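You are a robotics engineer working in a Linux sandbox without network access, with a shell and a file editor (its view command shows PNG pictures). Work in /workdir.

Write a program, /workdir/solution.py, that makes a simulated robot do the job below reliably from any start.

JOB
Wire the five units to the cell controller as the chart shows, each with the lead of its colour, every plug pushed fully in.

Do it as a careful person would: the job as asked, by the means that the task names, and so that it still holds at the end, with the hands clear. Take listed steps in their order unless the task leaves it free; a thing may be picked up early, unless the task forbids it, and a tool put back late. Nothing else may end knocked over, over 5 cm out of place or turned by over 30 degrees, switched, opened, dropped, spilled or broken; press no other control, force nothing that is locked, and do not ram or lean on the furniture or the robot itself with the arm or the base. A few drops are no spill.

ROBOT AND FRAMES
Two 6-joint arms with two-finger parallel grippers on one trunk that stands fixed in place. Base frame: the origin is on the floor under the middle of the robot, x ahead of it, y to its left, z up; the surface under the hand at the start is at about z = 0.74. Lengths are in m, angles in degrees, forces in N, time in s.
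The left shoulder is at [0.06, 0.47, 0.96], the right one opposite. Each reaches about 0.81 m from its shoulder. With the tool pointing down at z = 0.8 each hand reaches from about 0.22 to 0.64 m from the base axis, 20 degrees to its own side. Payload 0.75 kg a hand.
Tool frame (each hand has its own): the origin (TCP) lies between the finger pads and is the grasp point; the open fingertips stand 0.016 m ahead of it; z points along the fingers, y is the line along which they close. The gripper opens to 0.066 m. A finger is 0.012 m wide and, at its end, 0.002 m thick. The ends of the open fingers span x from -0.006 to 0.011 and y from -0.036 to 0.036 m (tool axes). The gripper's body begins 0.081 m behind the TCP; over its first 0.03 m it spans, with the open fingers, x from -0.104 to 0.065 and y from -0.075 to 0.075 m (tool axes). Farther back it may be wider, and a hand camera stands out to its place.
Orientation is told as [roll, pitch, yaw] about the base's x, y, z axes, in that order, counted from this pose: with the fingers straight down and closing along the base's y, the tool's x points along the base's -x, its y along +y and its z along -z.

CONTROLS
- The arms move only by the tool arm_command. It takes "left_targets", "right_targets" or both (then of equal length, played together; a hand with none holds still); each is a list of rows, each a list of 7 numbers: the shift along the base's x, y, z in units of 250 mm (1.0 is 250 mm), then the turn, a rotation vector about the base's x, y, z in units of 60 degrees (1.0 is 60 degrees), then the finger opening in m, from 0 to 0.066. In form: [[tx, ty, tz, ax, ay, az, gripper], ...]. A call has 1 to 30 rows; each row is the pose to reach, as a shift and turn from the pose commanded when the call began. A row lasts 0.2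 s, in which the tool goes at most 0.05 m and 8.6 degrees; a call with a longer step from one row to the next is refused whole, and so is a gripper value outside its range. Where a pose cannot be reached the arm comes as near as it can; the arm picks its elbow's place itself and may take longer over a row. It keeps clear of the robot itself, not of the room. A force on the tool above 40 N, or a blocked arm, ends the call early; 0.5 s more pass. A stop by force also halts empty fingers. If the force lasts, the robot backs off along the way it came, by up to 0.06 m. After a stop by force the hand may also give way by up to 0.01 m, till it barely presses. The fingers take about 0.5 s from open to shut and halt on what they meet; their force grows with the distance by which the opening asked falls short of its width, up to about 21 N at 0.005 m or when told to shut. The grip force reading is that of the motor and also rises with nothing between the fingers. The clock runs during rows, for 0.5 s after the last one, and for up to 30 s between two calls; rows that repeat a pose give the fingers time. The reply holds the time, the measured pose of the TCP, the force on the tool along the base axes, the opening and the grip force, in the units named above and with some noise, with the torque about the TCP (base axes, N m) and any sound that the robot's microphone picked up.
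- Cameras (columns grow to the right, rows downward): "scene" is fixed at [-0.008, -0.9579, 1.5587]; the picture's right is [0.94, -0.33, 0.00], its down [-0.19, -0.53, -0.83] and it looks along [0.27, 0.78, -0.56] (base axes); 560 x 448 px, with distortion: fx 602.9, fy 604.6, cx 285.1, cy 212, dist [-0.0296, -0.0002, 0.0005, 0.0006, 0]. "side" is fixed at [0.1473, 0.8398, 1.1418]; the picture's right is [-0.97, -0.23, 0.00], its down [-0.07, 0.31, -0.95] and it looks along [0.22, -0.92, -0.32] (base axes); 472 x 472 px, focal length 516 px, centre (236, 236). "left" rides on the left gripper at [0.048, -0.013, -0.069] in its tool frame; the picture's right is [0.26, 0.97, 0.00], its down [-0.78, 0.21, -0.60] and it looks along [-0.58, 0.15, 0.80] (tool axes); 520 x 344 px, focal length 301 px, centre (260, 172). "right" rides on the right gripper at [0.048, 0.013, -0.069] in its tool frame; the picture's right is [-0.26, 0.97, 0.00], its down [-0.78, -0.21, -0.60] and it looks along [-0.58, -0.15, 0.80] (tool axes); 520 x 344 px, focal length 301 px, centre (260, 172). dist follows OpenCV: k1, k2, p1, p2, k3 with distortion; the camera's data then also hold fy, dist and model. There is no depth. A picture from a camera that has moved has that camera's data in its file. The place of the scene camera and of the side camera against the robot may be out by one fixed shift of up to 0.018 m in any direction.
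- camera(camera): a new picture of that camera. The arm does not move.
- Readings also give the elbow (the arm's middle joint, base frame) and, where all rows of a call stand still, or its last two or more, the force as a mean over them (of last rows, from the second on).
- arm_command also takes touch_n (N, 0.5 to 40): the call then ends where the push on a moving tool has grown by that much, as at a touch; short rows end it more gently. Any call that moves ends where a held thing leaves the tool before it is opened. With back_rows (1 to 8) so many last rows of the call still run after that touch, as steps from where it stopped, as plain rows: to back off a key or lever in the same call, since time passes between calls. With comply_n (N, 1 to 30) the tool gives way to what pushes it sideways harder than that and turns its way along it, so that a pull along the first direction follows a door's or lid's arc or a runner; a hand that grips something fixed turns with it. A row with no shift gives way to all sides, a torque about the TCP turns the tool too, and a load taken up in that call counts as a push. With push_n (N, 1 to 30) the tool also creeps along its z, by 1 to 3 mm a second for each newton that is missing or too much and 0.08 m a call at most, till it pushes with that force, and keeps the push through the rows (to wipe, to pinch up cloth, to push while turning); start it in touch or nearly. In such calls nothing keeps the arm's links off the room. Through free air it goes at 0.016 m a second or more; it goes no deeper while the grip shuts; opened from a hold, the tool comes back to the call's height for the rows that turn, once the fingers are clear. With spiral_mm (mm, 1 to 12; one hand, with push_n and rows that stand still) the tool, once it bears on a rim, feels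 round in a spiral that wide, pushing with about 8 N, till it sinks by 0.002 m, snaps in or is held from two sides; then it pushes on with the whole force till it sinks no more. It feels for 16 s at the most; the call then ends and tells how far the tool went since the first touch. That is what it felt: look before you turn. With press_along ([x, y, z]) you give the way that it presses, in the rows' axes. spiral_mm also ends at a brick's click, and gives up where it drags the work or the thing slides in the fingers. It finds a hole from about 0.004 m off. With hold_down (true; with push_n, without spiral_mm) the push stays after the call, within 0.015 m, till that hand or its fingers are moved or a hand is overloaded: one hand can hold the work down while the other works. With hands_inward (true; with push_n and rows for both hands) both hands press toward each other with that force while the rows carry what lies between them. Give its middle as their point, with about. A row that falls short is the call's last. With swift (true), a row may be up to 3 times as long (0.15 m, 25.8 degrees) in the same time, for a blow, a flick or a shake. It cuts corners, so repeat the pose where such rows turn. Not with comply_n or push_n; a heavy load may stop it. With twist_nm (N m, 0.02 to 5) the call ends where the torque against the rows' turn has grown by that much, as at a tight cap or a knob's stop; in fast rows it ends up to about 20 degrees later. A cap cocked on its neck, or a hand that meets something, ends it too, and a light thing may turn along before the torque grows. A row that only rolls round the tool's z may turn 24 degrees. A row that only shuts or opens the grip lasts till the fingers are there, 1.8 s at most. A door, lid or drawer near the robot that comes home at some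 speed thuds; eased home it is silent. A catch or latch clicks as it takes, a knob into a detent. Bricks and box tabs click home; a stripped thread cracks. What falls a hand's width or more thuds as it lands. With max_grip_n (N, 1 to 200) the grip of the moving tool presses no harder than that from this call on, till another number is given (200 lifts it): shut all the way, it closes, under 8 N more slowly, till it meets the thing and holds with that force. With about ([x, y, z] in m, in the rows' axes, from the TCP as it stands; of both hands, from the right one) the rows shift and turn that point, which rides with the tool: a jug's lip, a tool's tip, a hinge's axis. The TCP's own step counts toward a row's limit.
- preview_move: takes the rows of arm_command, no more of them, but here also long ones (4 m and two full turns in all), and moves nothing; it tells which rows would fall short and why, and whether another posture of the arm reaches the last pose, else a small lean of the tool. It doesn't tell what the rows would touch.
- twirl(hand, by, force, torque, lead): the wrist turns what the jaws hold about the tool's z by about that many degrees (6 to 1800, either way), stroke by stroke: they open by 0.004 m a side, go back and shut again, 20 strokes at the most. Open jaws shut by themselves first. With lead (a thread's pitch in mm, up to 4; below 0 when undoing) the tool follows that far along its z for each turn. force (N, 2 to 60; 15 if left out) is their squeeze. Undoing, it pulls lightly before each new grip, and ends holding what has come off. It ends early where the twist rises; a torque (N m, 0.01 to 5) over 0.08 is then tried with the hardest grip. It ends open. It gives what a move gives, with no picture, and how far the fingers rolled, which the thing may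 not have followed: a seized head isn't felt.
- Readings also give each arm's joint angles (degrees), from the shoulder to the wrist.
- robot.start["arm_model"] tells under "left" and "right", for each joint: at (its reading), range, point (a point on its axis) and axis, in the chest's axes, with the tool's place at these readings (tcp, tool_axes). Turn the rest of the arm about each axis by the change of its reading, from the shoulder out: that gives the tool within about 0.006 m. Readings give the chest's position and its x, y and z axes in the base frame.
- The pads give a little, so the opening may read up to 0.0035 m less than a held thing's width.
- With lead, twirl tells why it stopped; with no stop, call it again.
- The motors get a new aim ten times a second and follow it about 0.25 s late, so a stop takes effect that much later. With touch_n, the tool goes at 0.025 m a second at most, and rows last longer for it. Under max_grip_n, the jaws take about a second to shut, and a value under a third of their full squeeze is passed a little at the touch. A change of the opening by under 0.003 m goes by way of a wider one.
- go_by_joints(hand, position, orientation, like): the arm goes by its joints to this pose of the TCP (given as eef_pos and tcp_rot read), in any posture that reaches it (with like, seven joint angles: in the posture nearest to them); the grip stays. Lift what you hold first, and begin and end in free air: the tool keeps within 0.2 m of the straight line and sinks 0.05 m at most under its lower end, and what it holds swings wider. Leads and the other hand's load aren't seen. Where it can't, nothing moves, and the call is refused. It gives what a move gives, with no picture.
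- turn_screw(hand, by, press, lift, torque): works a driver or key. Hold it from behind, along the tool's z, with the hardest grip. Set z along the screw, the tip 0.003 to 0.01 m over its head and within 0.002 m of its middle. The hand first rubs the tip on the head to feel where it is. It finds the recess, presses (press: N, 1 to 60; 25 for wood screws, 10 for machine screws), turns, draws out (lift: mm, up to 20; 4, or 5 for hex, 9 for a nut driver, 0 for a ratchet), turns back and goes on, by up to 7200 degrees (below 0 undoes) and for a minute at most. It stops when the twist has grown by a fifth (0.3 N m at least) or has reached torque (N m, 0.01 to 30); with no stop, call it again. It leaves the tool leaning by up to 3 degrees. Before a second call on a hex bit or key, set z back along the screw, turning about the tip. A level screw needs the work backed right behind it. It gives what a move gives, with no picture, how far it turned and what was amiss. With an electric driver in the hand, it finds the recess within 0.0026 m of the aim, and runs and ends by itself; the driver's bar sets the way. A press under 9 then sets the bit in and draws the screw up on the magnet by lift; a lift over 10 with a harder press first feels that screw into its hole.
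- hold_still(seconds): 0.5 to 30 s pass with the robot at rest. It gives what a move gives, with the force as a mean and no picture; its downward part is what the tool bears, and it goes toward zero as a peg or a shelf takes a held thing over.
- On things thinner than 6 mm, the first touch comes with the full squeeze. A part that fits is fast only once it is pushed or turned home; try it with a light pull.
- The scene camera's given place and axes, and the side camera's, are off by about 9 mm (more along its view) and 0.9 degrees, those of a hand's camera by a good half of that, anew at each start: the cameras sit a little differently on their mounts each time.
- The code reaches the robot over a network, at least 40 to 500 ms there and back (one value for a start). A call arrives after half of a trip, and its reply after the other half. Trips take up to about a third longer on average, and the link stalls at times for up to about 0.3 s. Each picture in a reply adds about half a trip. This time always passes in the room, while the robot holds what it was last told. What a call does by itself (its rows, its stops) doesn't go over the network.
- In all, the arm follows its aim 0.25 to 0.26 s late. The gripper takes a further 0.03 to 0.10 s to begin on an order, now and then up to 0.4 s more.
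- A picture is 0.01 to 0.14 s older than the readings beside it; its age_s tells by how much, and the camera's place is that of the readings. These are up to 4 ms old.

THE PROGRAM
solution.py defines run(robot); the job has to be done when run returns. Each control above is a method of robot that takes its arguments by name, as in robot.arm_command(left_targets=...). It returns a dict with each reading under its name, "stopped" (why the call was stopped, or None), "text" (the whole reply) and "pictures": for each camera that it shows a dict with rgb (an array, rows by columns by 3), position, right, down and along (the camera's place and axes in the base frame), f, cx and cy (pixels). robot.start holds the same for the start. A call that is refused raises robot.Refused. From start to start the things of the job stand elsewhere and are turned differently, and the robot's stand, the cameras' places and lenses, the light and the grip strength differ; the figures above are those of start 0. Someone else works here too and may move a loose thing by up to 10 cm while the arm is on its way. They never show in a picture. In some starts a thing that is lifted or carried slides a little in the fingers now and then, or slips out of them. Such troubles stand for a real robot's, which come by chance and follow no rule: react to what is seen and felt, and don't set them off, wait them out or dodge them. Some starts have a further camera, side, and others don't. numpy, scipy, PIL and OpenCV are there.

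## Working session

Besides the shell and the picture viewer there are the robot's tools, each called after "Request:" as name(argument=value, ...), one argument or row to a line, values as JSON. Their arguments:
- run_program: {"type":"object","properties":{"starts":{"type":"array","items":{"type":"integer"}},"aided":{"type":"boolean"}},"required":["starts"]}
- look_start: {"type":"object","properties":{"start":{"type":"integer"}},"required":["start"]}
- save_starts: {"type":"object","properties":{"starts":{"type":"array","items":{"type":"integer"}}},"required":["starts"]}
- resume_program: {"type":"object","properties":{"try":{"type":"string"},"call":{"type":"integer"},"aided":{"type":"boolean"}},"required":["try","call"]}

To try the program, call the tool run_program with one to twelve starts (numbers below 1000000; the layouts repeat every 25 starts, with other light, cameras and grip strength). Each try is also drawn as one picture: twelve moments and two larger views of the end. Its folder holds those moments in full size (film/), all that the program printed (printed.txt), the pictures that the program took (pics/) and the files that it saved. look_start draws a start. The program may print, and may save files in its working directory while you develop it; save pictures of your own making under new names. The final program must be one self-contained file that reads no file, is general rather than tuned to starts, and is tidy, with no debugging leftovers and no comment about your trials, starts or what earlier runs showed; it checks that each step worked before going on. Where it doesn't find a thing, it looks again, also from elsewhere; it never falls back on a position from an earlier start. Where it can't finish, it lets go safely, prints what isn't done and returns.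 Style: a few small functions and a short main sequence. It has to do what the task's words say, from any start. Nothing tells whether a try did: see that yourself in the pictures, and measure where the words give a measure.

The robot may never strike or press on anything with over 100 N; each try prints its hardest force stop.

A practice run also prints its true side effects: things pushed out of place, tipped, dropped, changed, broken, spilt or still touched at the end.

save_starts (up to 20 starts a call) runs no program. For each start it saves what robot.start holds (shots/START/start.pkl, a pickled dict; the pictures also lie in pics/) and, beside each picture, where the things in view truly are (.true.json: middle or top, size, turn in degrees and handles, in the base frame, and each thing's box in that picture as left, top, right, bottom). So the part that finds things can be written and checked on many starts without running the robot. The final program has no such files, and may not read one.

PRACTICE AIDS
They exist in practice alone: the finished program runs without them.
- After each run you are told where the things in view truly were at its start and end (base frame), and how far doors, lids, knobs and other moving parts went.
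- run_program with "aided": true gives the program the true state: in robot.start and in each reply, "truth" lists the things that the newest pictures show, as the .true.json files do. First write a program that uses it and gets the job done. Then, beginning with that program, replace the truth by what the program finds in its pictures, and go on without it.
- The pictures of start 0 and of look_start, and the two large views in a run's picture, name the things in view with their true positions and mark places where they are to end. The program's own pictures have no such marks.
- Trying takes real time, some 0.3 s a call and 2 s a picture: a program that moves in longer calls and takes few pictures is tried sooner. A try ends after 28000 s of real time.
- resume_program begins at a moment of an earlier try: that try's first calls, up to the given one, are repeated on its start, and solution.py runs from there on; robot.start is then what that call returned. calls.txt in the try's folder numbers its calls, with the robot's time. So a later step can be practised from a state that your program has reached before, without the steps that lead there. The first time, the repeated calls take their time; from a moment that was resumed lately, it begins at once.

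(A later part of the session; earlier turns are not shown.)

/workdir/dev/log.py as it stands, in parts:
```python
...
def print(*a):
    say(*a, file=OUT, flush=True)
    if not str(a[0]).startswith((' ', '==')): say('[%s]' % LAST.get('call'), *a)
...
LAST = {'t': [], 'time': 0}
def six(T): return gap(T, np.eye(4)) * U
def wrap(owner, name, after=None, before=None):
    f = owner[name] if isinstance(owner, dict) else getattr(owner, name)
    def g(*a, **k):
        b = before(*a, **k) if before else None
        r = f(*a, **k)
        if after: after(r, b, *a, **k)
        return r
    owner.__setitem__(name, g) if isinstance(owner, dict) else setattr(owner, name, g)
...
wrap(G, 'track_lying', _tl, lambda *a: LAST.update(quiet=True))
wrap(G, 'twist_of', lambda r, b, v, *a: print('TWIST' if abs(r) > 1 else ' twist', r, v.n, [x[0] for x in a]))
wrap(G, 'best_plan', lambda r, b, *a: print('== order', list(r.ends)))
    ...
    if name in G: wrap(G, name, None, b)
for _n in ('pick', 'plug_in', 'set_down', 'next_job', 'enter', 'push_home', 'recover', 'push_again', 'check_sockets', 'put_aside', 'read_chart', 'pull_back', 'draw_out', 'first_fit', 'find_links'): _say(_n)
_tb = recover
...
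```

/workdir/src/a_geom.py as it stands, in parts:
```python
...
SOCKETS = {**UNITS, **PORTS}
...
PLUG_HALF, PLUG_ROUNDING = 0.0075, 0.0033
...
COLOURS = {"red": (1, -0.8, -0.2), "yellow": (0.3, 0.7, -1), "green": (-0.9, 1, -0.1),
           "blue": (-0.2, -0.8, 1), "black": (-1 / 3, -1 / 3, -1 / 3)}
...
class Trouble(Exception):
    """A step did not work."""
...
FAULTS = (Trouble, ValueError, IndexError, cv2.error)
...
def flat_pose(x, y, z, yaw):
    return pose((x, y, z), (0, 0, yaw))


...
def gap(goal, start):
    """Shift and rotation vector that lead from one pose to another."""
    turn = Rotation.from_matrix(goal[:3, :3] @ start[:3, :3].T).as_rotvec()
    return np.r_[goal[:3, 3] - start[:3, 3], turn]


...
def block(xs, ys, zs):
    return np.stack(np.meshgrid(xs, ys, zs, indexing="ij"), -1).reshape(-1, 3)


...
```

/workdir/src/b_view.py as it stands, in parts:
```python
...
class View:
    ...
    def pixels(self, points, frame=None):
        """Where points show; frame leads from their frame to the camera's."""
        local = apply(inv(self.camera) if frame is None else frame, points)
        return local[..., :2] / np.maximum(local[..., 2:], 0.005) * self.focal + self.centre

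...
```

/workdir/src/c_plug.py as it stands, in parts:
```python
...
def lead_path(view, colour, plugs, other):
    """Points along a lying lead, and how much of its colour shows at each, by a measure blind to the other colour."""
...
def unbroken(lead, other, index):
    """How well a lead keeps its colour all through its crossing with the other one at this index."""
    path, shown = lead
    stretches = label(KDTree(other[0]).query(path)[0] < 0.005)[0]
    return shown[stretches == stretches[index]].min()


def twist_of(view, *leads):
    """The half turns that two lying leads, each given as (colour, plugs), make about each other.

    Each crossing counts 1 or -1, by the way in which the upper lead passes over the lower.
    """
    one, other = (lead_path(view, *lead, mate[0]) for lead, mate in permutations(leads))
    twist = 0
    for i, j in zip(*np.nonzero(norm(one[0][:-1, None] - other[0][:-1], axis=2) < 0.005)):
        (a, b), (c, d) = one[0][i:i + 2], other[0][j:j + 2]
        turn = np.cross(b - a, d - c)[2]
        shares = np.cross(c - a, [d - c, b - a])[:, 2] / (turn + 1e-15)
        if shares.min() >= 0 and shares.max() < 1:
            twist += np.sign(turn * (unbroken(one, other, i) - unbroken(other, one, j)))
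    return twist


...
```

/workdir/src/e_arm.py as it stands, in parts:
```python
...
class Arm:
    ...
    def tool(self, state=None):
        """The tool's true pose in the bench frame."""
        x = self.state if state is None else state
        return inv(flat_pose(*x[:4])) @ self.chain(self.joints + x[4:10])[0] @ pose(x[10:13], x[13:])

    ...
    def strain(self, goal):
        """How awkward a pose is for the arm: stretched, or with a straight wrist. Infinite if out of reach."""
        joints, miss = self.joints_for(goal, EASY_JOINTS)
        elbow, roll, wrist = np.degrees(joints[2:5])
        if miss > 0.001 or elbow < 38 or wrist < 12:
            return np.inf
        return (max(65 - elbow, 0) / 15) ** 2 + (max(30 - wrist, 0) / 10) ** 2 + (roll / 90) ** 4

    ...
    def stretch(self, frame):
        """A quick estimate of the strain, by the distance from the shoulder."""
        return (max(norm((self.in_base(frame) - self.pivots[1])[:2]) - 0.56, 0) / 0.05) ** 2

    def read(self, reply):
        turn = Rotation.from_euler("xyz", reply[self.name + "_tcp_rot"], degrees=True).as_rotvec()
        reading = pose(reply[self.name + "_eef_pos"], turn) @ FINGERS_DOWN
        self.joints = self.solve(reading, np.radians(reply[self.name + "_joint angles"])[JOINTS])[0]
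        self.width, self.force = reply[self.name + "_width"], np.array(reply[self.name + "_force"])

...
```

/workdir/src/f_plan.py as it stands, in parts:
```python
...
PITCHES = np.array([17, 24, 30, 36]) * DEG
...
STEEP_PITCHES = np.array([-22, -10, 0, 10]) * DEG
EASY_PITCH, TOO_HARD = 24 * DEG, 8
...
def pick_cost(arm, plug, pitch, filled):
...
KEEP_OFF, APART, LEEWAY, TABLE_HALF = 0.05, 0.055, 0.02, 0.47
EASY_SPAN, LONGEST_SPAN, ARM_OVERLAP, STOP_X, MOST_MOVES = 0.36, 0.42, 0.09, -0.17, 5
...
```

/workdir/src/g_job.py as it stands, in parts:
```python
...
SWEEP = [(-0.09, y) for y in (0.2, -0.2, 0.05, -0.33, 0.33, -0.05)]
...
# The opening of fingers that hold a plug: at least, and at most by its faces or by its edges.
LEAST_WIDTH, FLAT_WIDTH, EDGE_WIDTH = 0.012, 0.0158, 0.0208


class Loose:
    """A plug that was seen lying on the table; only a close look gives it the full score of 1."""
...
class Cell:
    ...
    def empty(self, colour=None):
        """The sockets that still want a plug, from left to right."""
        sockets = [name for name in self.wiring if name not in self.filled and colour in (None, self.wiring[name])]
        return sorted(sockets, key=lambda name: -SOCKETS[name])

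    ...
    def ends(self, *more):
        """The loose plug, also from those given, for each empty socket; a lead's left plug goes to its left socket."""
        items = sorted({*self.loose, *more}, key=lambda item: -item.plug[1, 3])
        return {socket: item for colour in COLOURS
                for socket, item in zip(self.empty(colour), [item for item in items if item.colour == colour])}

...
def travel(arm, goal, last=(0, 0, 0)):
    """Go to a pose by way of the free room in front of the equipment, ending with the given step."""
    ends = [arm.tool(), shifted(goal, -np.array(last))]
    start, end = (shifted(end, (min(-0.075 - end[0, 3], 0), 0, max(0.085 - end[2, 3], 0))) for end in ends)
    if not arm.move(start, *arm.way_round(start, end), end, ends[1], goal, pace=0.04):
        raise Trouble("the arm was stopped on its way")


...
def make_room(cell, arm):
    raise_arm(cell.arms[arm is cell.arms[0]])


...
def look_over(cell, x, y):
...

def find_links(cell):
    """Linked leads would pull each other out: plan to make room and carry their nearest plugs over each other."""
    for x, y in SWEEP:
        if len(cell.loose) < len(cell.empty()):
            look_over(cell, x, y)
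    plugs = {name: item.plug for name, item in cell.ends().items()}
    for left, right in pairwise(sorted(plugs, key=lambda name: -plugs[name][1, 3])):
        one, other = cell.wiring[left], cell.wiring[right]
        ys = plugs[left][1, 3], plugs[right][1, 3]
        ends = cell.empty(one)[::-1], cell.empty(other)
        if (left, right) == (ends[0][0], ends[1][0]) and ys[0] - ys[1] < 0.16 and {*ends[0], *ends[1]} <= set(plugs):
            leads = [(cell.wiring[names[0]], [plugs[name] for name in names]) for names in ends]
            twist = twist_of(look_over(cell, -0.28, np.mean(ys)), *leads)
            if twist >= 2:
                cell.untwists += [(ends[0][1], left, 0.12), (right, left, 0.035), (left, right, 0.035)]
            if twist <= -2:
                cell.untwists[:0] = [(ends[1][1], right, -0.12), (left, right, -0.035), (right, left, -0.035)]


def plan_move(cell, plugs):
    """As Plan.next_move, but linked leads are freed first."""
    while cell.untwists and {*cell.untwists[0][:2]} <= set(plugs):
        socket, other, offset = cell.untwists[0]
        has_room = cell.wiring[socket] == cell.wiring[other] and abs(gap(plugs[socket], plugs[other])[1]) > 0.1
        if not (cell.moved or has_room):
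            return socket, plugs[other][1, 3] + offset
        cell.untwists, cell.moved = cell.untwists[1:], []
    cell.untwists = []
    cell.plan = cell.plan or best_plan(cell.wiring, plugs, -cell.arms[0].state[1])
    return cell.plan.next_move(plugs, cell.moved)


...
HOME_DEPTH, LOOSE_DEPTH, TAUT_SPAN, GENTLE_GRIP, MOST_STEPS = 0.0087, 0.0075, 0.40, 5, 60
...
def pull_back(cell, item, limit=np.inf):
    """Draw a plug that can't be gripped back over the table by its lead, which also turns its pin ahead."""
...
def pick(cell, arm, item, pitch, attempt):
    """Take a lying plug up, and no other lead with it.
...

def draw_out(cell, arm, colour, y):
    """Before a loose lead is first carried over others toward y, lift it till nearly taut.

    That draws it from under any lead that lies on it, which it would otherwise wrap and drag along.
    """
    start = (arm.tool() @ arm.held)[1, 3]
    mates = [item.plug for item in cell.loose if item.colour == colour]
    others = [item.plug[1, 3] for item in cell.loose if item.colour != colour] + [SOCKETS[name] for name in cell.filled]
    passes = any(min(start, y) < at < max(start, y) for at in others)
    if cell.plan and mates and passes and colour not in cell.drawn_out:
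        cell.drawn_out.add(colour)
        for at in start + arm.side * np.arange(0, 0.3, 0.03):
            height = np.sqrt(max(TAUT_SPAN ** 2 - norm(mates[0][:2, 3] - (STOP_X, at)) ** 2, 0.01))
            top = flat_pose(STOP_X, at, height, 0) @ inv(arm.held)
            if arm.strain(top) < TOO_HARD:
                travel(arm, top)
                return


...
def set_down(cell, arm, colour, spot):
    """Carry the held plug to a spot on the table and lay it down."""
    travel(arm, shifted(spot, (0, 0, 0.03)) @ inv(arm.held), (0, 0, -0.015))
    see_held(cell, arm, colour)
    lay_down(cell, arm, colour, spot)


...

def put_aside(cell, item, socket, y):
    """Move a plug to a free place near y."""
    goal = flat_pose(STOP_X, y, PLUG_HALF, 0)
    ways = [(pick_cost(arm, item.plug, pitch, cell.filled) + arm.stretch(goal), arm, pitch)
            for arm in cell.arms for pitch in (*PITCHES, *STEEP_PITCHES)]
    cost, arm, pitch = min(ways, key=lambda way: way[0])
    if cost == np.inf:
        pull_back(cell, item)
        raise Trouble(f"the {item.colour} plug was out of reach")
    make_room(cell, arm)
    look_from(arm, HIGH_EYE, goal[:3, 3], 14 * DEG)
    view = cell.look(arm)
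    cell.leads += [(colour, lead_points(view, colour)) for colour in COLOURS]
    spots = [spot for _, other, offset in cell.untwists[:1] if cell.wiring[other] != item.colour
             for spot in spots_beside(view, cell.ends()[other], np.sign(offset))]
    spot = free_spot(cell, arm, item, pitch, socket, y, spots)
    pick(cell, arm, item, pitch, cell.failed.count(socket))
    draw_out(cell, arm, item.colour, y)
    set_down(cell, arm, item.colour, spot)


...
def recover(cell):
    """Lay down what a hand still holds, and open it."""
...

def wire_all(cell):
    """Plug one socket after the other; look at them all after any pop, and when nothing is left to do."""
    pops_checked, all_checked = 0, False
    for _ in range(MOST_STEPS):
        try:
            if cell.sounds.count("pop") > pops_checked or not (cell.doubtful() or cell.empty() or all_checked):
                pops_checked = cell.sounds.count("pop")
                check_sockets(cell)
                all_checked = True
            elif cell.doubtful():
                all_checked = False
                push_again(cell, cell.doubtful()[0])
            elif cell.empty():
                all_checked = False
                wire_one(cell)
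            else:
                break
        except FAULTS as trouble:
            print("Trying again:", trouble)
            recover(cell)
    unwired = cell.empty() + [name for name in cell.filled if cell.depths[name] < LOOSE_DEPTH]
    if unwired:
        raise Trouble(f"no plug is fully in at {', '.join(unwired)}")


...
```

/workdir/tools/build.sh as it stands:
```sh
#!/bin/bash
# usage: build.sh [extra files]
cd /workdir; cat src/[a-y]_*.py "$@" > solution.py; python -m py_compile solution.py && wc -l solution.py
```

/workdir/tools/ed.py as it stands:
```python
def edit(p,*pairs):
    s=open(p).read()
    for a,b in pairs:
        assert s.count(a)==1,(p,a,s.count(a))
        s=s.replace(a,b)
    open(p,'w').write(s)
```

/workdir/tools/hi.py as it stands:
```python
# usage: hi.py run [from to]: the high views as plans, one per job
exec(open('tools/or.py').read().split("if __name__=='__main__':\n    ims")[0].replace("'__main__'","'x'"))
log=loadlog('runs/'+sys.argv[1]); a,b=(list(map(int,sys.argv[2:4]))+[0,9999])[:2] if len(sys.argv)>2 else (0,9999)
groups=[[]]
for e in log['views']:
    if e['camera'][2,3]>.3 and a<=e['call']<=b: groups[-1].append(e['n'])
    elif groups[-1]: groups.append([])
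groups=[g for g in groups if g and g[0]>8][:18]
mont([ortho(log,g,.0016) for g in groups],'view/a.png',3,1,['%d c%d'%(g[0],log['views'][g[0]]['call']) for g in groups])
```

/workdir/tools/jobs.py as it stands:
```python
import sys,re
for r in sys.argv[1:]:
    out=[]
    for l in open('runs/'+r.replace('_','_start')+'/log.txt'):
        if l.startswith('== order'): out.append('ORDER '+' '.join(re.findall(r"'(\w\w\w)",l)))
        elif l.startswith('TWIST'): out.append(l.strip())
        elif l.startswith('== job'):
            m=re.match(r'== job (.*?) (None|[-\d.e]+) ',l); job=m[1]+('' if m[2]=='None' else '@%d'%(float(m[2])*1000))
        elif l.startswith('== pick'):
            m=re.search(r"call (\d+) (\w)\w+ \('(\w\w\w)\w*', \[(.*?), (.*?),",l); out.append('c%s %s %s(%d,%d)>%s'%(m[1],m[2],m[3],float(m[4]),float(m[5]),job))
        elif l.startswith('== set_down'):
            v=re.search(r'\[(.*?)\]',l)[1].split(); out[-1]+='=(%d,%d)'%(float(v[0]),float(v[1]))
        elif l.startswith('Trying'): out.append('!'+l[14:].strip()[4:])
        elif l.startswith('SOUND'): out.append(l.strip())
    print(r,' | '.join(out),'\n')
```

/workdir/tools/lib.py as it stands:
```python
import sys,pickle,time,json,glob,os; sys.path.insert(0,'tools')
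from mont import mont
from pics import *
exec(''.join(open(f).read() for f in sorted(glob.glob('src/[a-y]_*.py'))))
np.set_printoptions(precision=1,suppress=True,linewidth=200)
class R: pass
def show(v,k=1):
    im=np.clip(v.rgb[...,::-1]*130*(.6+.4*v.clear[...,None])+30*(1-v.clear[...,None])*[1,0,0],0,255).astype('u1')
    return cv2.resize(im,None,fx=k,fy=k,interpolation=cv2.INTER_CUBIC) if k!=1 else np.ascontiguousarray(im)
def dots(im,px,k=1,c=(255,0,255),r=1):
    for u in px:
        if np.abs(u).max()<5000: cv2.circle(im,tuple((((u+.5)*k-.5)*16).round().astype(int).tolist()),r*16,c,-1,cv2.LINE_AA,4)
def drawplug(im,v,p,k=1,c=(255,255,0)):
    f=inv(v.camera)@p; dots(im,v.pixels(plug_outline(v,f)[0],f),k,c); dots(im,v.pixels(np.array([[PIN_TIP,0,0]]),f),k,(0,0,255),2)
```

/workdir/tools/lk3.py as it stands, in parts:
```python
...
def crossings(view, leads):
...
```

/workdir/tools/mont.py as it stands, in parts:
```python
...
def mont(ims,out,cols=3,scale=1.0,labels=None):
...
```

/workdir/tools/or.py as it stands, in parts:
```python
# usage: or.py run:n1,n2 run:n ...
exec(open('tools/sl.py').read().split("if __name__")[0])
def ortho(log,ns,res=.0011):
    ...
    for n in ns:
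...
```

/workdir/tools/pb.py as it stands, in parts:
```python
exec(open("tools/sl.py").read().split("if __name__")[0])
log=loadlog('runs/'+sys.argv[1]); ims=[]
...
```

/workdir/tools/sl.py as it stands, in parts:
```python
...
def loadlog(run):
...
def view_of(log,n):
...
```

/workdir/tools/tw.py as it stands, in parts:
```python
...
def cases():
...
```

View /workdir/view/a.png

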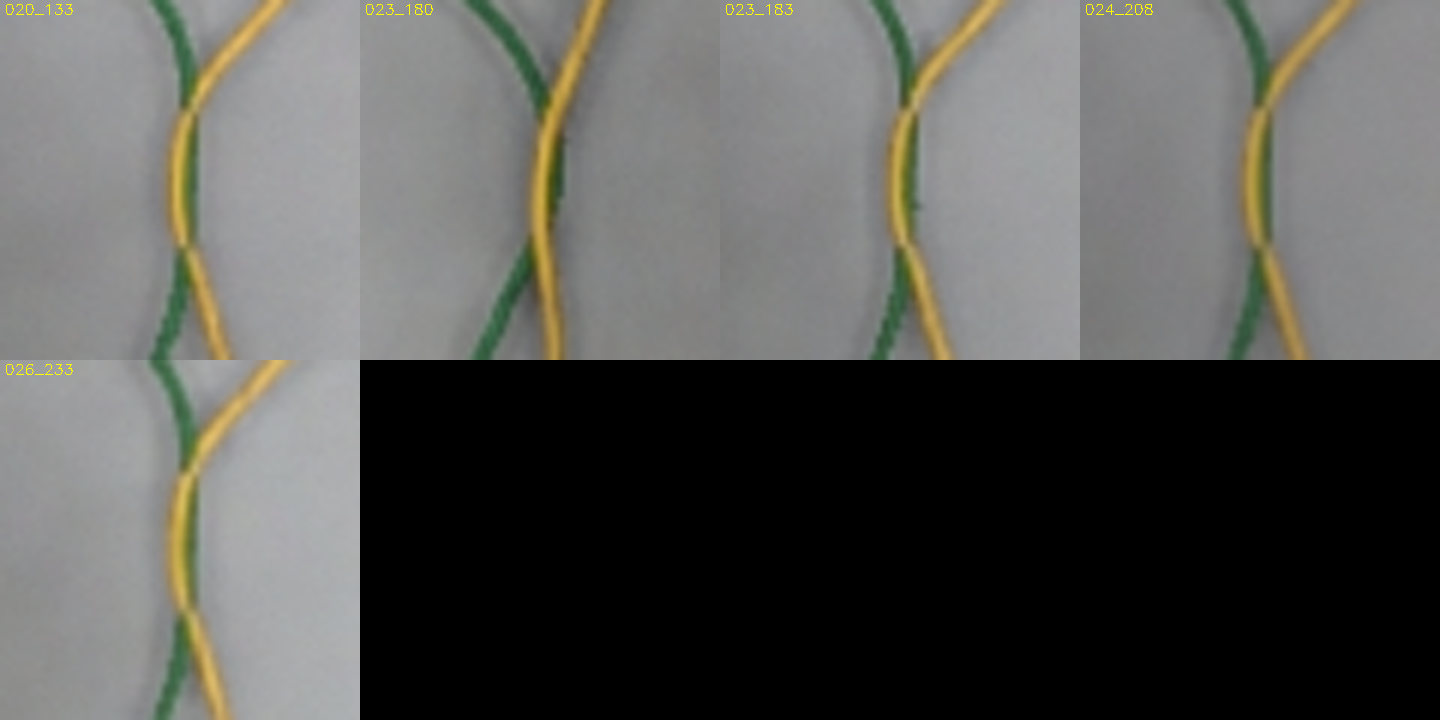

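```bash
cd /workdir; cat > tools/tw6.py <<'E'
exec(open('tools/tw.py').read().rsplit('if __name__',1)[0])
from collections import defaultdict
T=defaultdict(list)
for name,t,v,leads in cases():
    if min(len(l[1]) for l in leads)<2: continue
    one, other = (lead_path(v, *lead, mate[0]) for lead, mate in permutations(leads))
    X=[]
    for i, j in zip(*np.nonzero(norm(one[0][:-1, None] - other[0][:-1], axis=2) < 0.005)):
        (a, b), (c, d) = one[0][i:i + 2], other[0][j:j + 2]
        turn = np.cross(b - a, d - c)[2]
        shares = np.cross(c - a, [d - c, b - a])[:, 2] / (turn + 1e-15)
        if shares.min() >= 0 and shares.max() < 1: X.append('%d/%d'%(100*unbroken(one,other,i),100*unbroken(other,one,j)))
    if X: T[int(name[4:])%25,leads[0][0][:3],leads[1][0][:3]].append(','.join(X))
for k in sorted(T): print(k,*T[k],sep='   ')
E
python tools/tw6.py; python tools/hi.py 024_start208 0 420
```

```text
(0, 'bla', 'yel')   68/50,68/110   68/45,68/103
(1, 'bla', 'yel')   68/62
(1, 'red', 'bla')   105/68,91/68
(2, 'blu', 'red')   8/105,89/33   11/105,90/33   21/113,77/44   22/115,90/54   20/107,100/35
(2, 'red', 'bla')   17/68,112/68   19/68,95/68   29/68,99/68   24/68,98/68   22/68,98/68
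(3, 'blu', 'red')   105/57,109/41   96/65,110/48
(4, 'blu', 'red')   104/65,6/97   106/62,6/96   104/66,10/99   105/68,13/100   96/61,11/99   102/51,8/99
(4, 'yel', 'gre')   91/17,28/97   88/13,33/97   92/9,30/94   91/10,39/89   93/13,29/93   93/4,47/77
(5, 'red', 'bla')   99/68,105/68
(5, 'yel', 'gre')   100/-1,100/-1
(6, 'red', 'bla')   32/68,34/68
(7, 'red', 'bla')   104/68,97/68   106/68,101/68
(8, 'yel', 'gre')   71/12,71/12   69/8,69/8   71/8,71/8   76/13,76/13
(9, 'bla', 'yel')   68/54,68/24,68/24,68/24   68/32,68/14   68/40,68/18
(9, 'blu', 'red')   103/70,40/101   98/35,12/97   95/45,21/103
(10, 'blu', 'red')   103/64,107/66   104/55   100/46,98/43
(11, 'blu', 'red')   33/104
(12, 'bla', 'yel')   68/107,68/47   68/104,68/48   68/98,68/41
(13, 'bla', 'yel')   68/90,68/90   68/100,68/100   68/101,68/101
(13, 'blu', 'red')   19/101,98/33   21/98,100/33   35/99,98/47   39/99,99/49
(14, 'bla', 'yel')   68/96,68/110   68/98,68/98
(15, 'red', 'bla')   100/68,41/68   100/68,37/68   110/68,61/68
(15, 'yel', 'gre')   29/98,13/94   20/94,18/85   37/69,26/79
(16, 'red', 'bla')   12/68,15/68
(17, 'bla', 'yel')   68/101   68/105
(17, 'blu', 'red')   26/97,110/41   34/102,98/52
(18, 'bla', 'yel')   68/110   68/106
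(18, 'blu', 'red')   112/70,37/107   106/55,17/110   100/44,17/106
(19, 'bla', 'yel')   68/93,68/92,68/108,68/42
(20, 'blu', 'red')   12/102,14/101
(20, 'yel', 'gre')   96/-3,98/8
(21, 'yel', 'gre')   37/76,45/90   28/90,29/96
(22, 'blu', 'red')   100/51,29/100   100/55,30/102
(23, 'blu', 'red')   21/99,34/96   10/102,25/92   25/99,25/95
(24, 'bla', 'yel')   68/99,68/112   68/100,68/113   68/102,68/110   68/97,68/101   68/100,68/106
(24, 'blu', 'red')   93/70,37/106,90/42,98/48   100/68,38/108,88/43,104/60   95/38,11/99,88/25,86/29   98/34,16/98,81/25,94/30   96/47,19/103,88/25,101/39
(24, 'yel', 'gre')   106/0   103/0   101/-5   95/8   98/7
```

View /workdir/view/a.png

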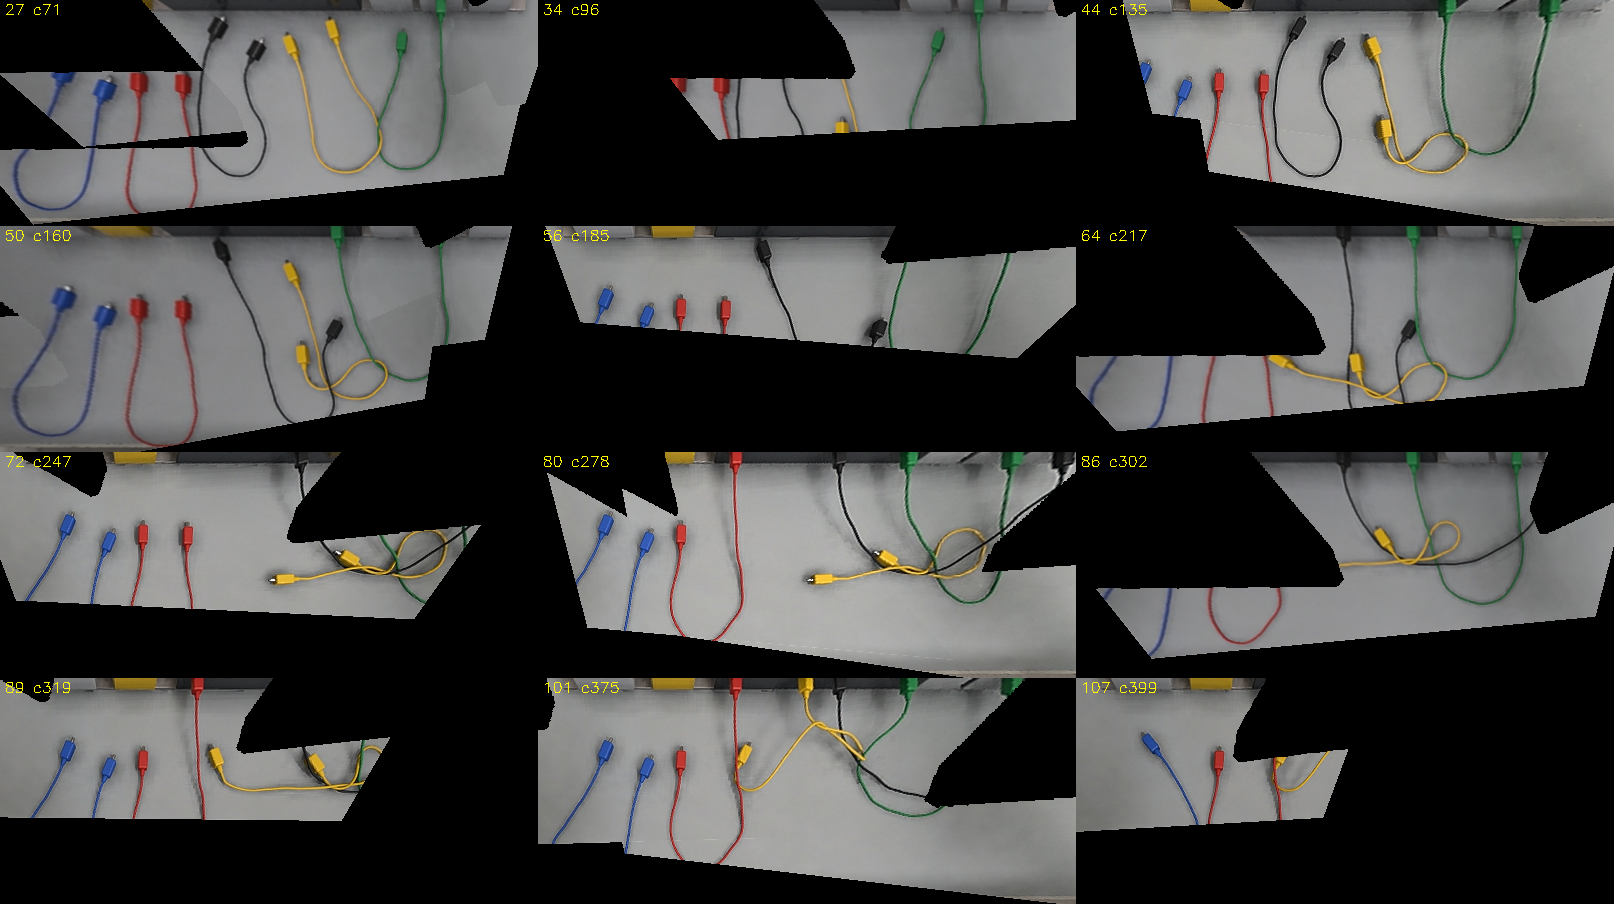

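```bash
cd /workdir; cat > tools/z2.py <<'E'
exec(open('tools/sl.py').read().split("if __name__")[0])
ims=[];names=[]
for a in sys.argv[1:]:
    run,n,x,y=a.split(':'); log=loadlog('runs/'+run.replace('_','_start')); v,e=view_of(log,int(n))
    xs=float(x)/1000+np.arange(.07,-.07,-.0003); ys=float(y)/1000+np.arange(.07,-.07,-.0003)
    px=v.pixels(block(xs,ys,[.003])).reshape(len(xs),-1,2)
    ims.append(np.clip(cv2.remap(v.rgb,px.astype(np.float32),None,cv2.INTER_CUBIC)[...,::-1]*150,0,255).astype('u1')); names.append(a)
mont(ims,'view/a.png',3,1,names)
E
python tools/z2.py 024_208:44:-205:-180 024_208:50:-205:-175 024_208:64:-205:-150 026_233:59:-190:-130 026_233:69:-130:-80 026_233:104:-120:-35; python tools/jobs.py 018_133 019_133 020_133 2>&1 | cut -c1-400
```

```text
018_133 ORDER gre bla blu red yel | c30 r gre(-57,-284)>LAMP | c61 r yel(-32,-104)>IN@2000=(-190,-62) | c81 r gre(-50,-213)>OUT@3000 | c114 l bla(-62,17)>HORN@-84=(-170,-113) | c138 r yel(-57,-38)>STOP@84=(-210,85) | c159 l bla(-22,73)>OUT@1000 | c188 r bla(-166,-113)>HORN | c217 l red(-116,131)>24 V | c248 l yel(-183,-23)>STOP@84=(-130,57) | c270 r yel(-141,-70)>IN@2000 | !her lead was caught wit

019_133 ORDER gre bla blu red yel | c40 r gre(-49,-214)>LAMP 

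020_133  
```

View /workdir/view/a.png

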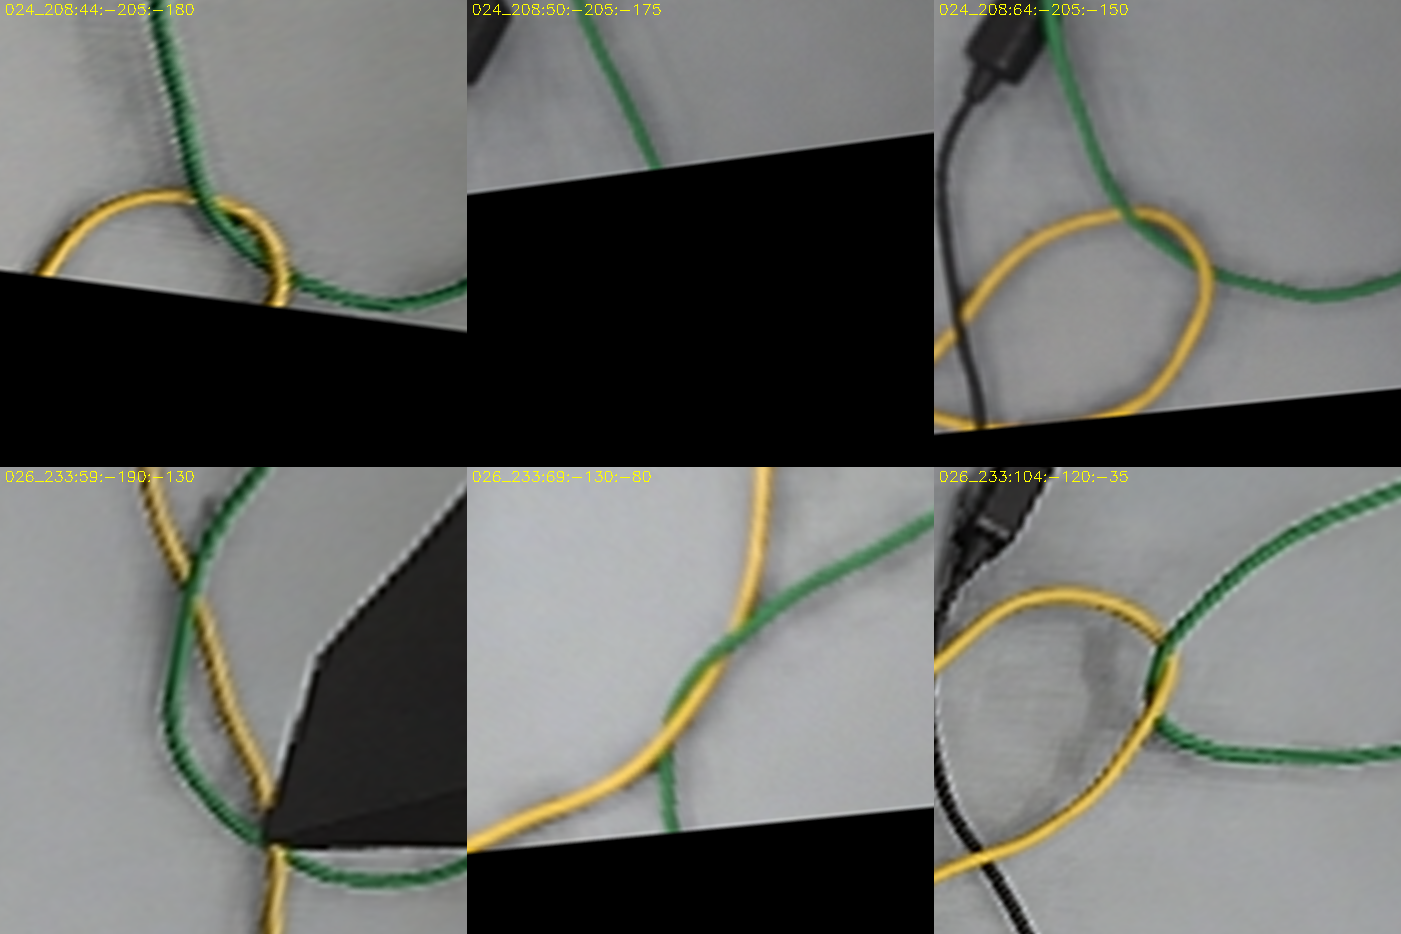

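```bash
cd /workdir; cat tools/ed.py; cat > /tmp/e1.py <<'E'
exec(open('tools/ed.py').read())
edit('src/c_plug.py',
('''    Each crossing counts 1 or -1, by the way in which the upper lead passes over the lower.
    """
    one, other = (lead_path(view, *lead, mate[0]) for lead, mate in permutations(leads))
    twist = 0
''','''    Each crossing counts 1 or -1, by the way in which the upper lead passes over the lower.
    None if two crossings are so tight that neither lead shows as the upper one.
    """
    one, other = (lead_path(view, *lead, mate[0]) for lead, mate in permutations(leads))
    twist, unclear = 0, []
'''),
('''            twist += np.sign(turn * (unbroken(one, other, i) - unbroken(other, one, j)))
    return twist
''','''            kept = unbroken(one, other, i), unbroken(other, one, j)
            twist += np.sign(turn * (kept[0] - kept[1]))
            unclear += [a] if max(kept) < 0.85 else []
    return None if any(norm(a - b) < 0.03 for a, b in pairwise(unclear)) else twist
'''))
s=open('src/g_job.py').read()
a=s.index('def find_links(cell):'); b=s.index('def plan_move(')
s=s[:a]+'''def count_twists(cell):
    """The twist of each two neighbouring leads, by their sockets: the left lead's two, then the right lead's."""
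    for x, y in SWEEP:
        if len(cell.loose) < len(cell.empty()):
            look_over(cell, x, y)
    plugs, twists = {name: item.plug for name, item in cell.ends().items()}, {}
    leads = [cell.empty(colour) for colour in COLOURS if {*cell.empty(colour)} <= set(plugs)]
    for left, right in pairwise(sorted(leads, key=lambda names: -sum(plugs[name][1, 3] for name in names))):
        ys = plugs[left[1]][1, 3], plugs[right[0]][1, 3]
        if ys[0] - ys[1] < 0.16:
            pair = [(cell.wiring[names[0]], [plugs[name] for name in names]) for names in (left[::-1], right)]
            twists[*left, *right] = twist_of(look_over(cell, -0.28, np.mean(ys)), *pair)
    return twists


def untwisting(cell, sockets, twist):
    """The moves that free two leads: their nearest plugs are carried over each other, after making room for that."""
    way = int(np.sign(twist))
    far, near, other, _ = sockets[::way]
    ys = {name: way * item.plug[1, 3] for name, item in cell.ends().items()}
    moves = [(one, two, way * BESIDE_LEAD) for one, two in ((near, other), (other, near), (near, other))]
    room = min([y for y in ys.values() if y > ys[far]] + [TABLE_HALF]) - ys[far]
    if abs(twist) == 2 and (ys[far] - ys[near] > ROOMY or room > ys[near] - ys[other]):
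        moves[0] = far, near, way * (ROOMY + LEEWAY)
    return moves if abs(twist) > 1 else moves[2:]


'''+s[b:]
open('src/g_job.py','w').write(s)
edit('src/g_job.py',
('''abs(gap(plugs[socket], plugs[other])[1]) > 0.1
''','''abs(gap(plugs[socket], plugs[other])[1]) > ROOMY
'''),
('''LEAST_WIDTH, FLAT_WIDTH, EDGE_WIDTH = 0.012, 0.0158, 0.0208
''','''LEAST_WIDTH, FLAT_WIDTH, EDGE_WIDTH = 0.012, 0.0158, 0.0208
# How far beside a lead a plug is laid, and how far apart a lead's plugs must be to take two more between them.
BESIDE_LEAD, ROOMY = 0.035, 0.1
'''),
('''def draw_out(cell, arm, colour, y):
    """Before a loose lead is first carried over others toward y, lift it till nearly taut.

    That draws it from under any lead that lies on it, which it would otherwise wrap and drag along.
    """
    start = (arm.tool() @ arm.held)[1, 3]
    mates = [item.plug for item in cell.loose if item.colour == colour]
    others = [item.plug[1, 3] for item in cell.loose if item.colour != colour] + [SOCKETS[name] for name in cell.filled]
    passes = any(min(start, y) < at < max(start, y) for at in others)
    if cell.plan and mates and passes and colour not in cell.drawn_out:
        cell.drawn_out.add(colour)
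        for at in start + arm.side * np.arange(0, 0.3, 0.03):
            height = np.sqrt(max(TAUT_SPAN ** 2 - norm(mates[0][:2, 3] - (STOP_X, at)) ** 2, 0.01))
            top = flat_pose(STOP_X, at, height, 0) @ inv(arm.held)
            if arm.strain(top) < TOO_HARD:
                travel(arm, top)
                return
''','''def lift_taut(cell, arm, colour):
    """Raise the held plug till its lead is nearly taut, unless that is plugged in or out of reach."""
    mates = [item.plug for item in cell.loose if item.colour == colour]
    for mate, y in product(mates, (arm.tool() @ arm.held)[1, 3] + arm.side * np.arange(0, 0.3, 0.03)):
        height = np.sqrt(max(TAUT_SPAN ** 2 - norm(mate[:2, 3] - (STOP_X, y)) ** 2, 0.01))
        top = flat_pose(STOP_X, y, height, 0) @ inv(arm.held)
        if arm.strain(top) < TOO_HARD:
            travel(arm, top)
            return


def draw_out(cell, arm, colour, y):
    """Before a loose lead is first carried over others toward y, lift it.

    That draws it from under any lead that lies on it, which it would otherwise wrap and drag along.
    """
    start = (arm.tool() @ arm.held)[1, 3]
    others = [item.plug[1, 3] for item in cell.loose if item.colour != colour] + [SOCKETS[name] for name in cell.filled]
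    if cell.plan and colour not in cell.drawn_out and any(min(start, y) < at < max(start, y) for at in others):
        cell.drawn_out.add(colour)
        lift_taut(cell, arm, colour)
'''),
('''def put_aside(cell, item, socket, y):
    """Move a plug to a free place near y."""
    goal = flat_pose(STOP_X, y, PLUG_HALF, 0)
    ways = [(pick_cost(arm, item.plug, pitch, cell.filled) + arm.stretch(goal), arm, pitch)
            for arm in cell.arms for pitch in (*PITCHES, *STEEP_PITCHES)]
    cost, arm, pitch = min(ways, key=lambda way: way[0])
    if cost == np.inf:
        pull_back(cell, item)
        raise Trouble(f"the {item.colour} plug was out of reach")
    make_room(cell, arm)
''','''def best_pick(cell, item, goal):
    """The arm and pitch that take a lying plug to a goal most easily; if none can, its lead is drawn back."""
    ways = [(pick_cost(arm, item.plug, pitch, cell.filled) + arm.stretch(goal), arm, pitch)
            for arm in cell.arms for pitch in (*PITCHES, *STEEP_PITCHES)]
    cost, arm, pitch = min(ways, key=lambda way: way[0])
    if cost == np.inf:
        pull_back(cell, item)
        raise Trouble(f"the {item.colour} plug was out of reach")
    return arm, pitch


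def loosen(cell, item):
    """Lift a lead by a plug and lay it back, which opens its tight crossings."""
    arm, pitch = best_pick(cell, item, item.plug)
    pick(cell, arm, item, pitch, 0)
    lift_taut(cell, arm, item.colour)
    set_down(cell, arm, item.colour, item.plug)


def put_aside(cell, item, socket, y):
    """Move a plug to a free place near y."""
    goal = flat_pose(STOP_X, y, PLUG_HALF, 0)
    arm, pitch = best_pick(cell, item, goal)
    make_room(cell, arm)
'''),
('''def wire_all(cell):
''','''def find_links(cell):
    """Linked leads would pull each other out of their sockets: plan the moves that free them."""
    twists = count_twists(cell)
    for sockets in [sockets for sockets in twists if twists[sockets] is None]:
        with suppress(*FAULTS):
            loosen(cell, cell.ends()[sockets[0]])
        recover(cell)
        cell.loose = []
        twists = count_twists(cell)
    for sockets, twist in twists.items():
        moves = untwisting(cell, sockets, twist) if twist else []
        cell.untwists = cell.untwists + moves if twist and twist > 0 else moves + cell.untwists


def wire_all(cell):
'''))
edit('dev/log.py',("'TWIST' if abs(r) > 1 else ' twist'","'TWIST' if r != 0 else ' twist'"),("'draw_out', ","'lift_taut', 'loosen', "))
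E
python /tmp/e1.py; head -30 src/a_geom.py; grep -n "FAULTS" src/*.py | head -3
```

```text
def edit(p,*pairs):
    s=open(p).read()
    for a,b in pairs:
        assert s.count(a)==1,(p,a,s.count(a))
        s=s.replace(a,b)
    open(p,'w').write(s)
"""Wire five units to the cell controller as the chart shows.

All places are in the bench frame: its origin lies on the table under the middle
of the controller's front face, x points into that face, y to the left and z up.
Each arm learns where it stands in that frame from its own hand camera.
"""
from contextlib import suppress
from copy import copy
from functools import lru_cache
from itertools import pairwise, permutations, product

import cv2
import numpy as np
from numpy.linalg import inv, norm
from scipy.ndimage import gaussian_filter1d, label, median_filter
from scipy.spatial import KDTree
from scipy.spatial.transform import Rotation

MM = 0.001
DEG = np.pi / 180

# The equipment: middle and half width of each box, and the sockets from left to right.
UNITS = {"SUPPLY": 0.320, "STOP": 0.215, "DOOR": -0.200, "LAMP": -0.275, "HORN": -0.350}
PORTS = {"24 V": 0.125, "IN 1": 0.075, "IN 2": 0.025,
         "OUT 1": -0.025, "OUT 2": -0.075, "OUT 3": -0.125}
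SOCKETS = {**UNITS, **PORTS}
ON_DARK = {*PORTS, "STOP"}
BOXES = [(0.320, 0.0446), (0.215, 0.0323), (0.0, 0.1493),
         (-0.200, 0.0323), (-0.275, 0.0323), (-0.350, 0.0323)]
BOX_FOOT, BOX_TOP, BOX_FRONT, BOX_BACK = 0.0054, 0.0731, 0.0012, 0.0698
src/a_geom.py:54:FAULTS = (Trouble, ValueError, IndexError, cv2.error)
src/g_job.py:673:        with suppress(*FAULTS):
src/g_job.py:700:        except FAULTS as trouble:
```

```bash
cd /workdir; cat > /tmp/e2.py <<'E'
exec(open('tools/ed.py').read())
edit('src/a_geom.py',("ValueError, IndexError,","ValueError, LookupError,"))
edit('src/g_job.py',('''        moves = untwisting(cell, sockets, twist) if twist else []
        cell.untwists = cell.untwists + moves if twist and twist > 0 else moves + cell.untwists
''','''        if twist:
            moves = untwisting(cell, sockets, twist)
            cell.untwists = cell.untwists + moves if twist > 0 else moves + cell.untwists
'''))
E
python /tmp/e2.py
cat > dev/short.py <<'E'
_wire_all = wire_all
class Enough(Exception): pass
def best_plan(*a): raise Enough
def wire_all(cell):
    print('MOVES', cell.untwists)
    try: _wire_all(cell)
    except Enough: pass
    if LAST.get('linked'):
        for y in (0.25, 0.08, -0.08, -0.25):
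            look_over(cell, -0.22, y)
        print('LOOSE', *['%s(%d %d %d)' % (i.colour[:3], *six(i.plug)[[0, 1, 5]]) for i in cell.loose])
        print('AFTER', list(count_twists(cell).values()))
wrap(G, 'find_links', lambda r, b, cell: LAST.update(linked=bool(cell.untwists)))
E
tools/build.sh dev/log.py dev/short.py; python - <<'E'
exec(open('/workdir/tools/tw.py').read().rsplit('if __name__',1)[0])
for name,t,v,leads in cases():
    if min(len(l[1]) for l in leads)>1 and twist_of(v,*leads) is None: print(name,[l[0] for l in leads])
E
```

```text
1923 solution.py
020_133 ['yellow', 'green']
023_183 ['yellow', 'green']
023_184 ['black', 'yellow']
024_208 ['yellow', 'green']
026_233 ['yellow', 'green']
```

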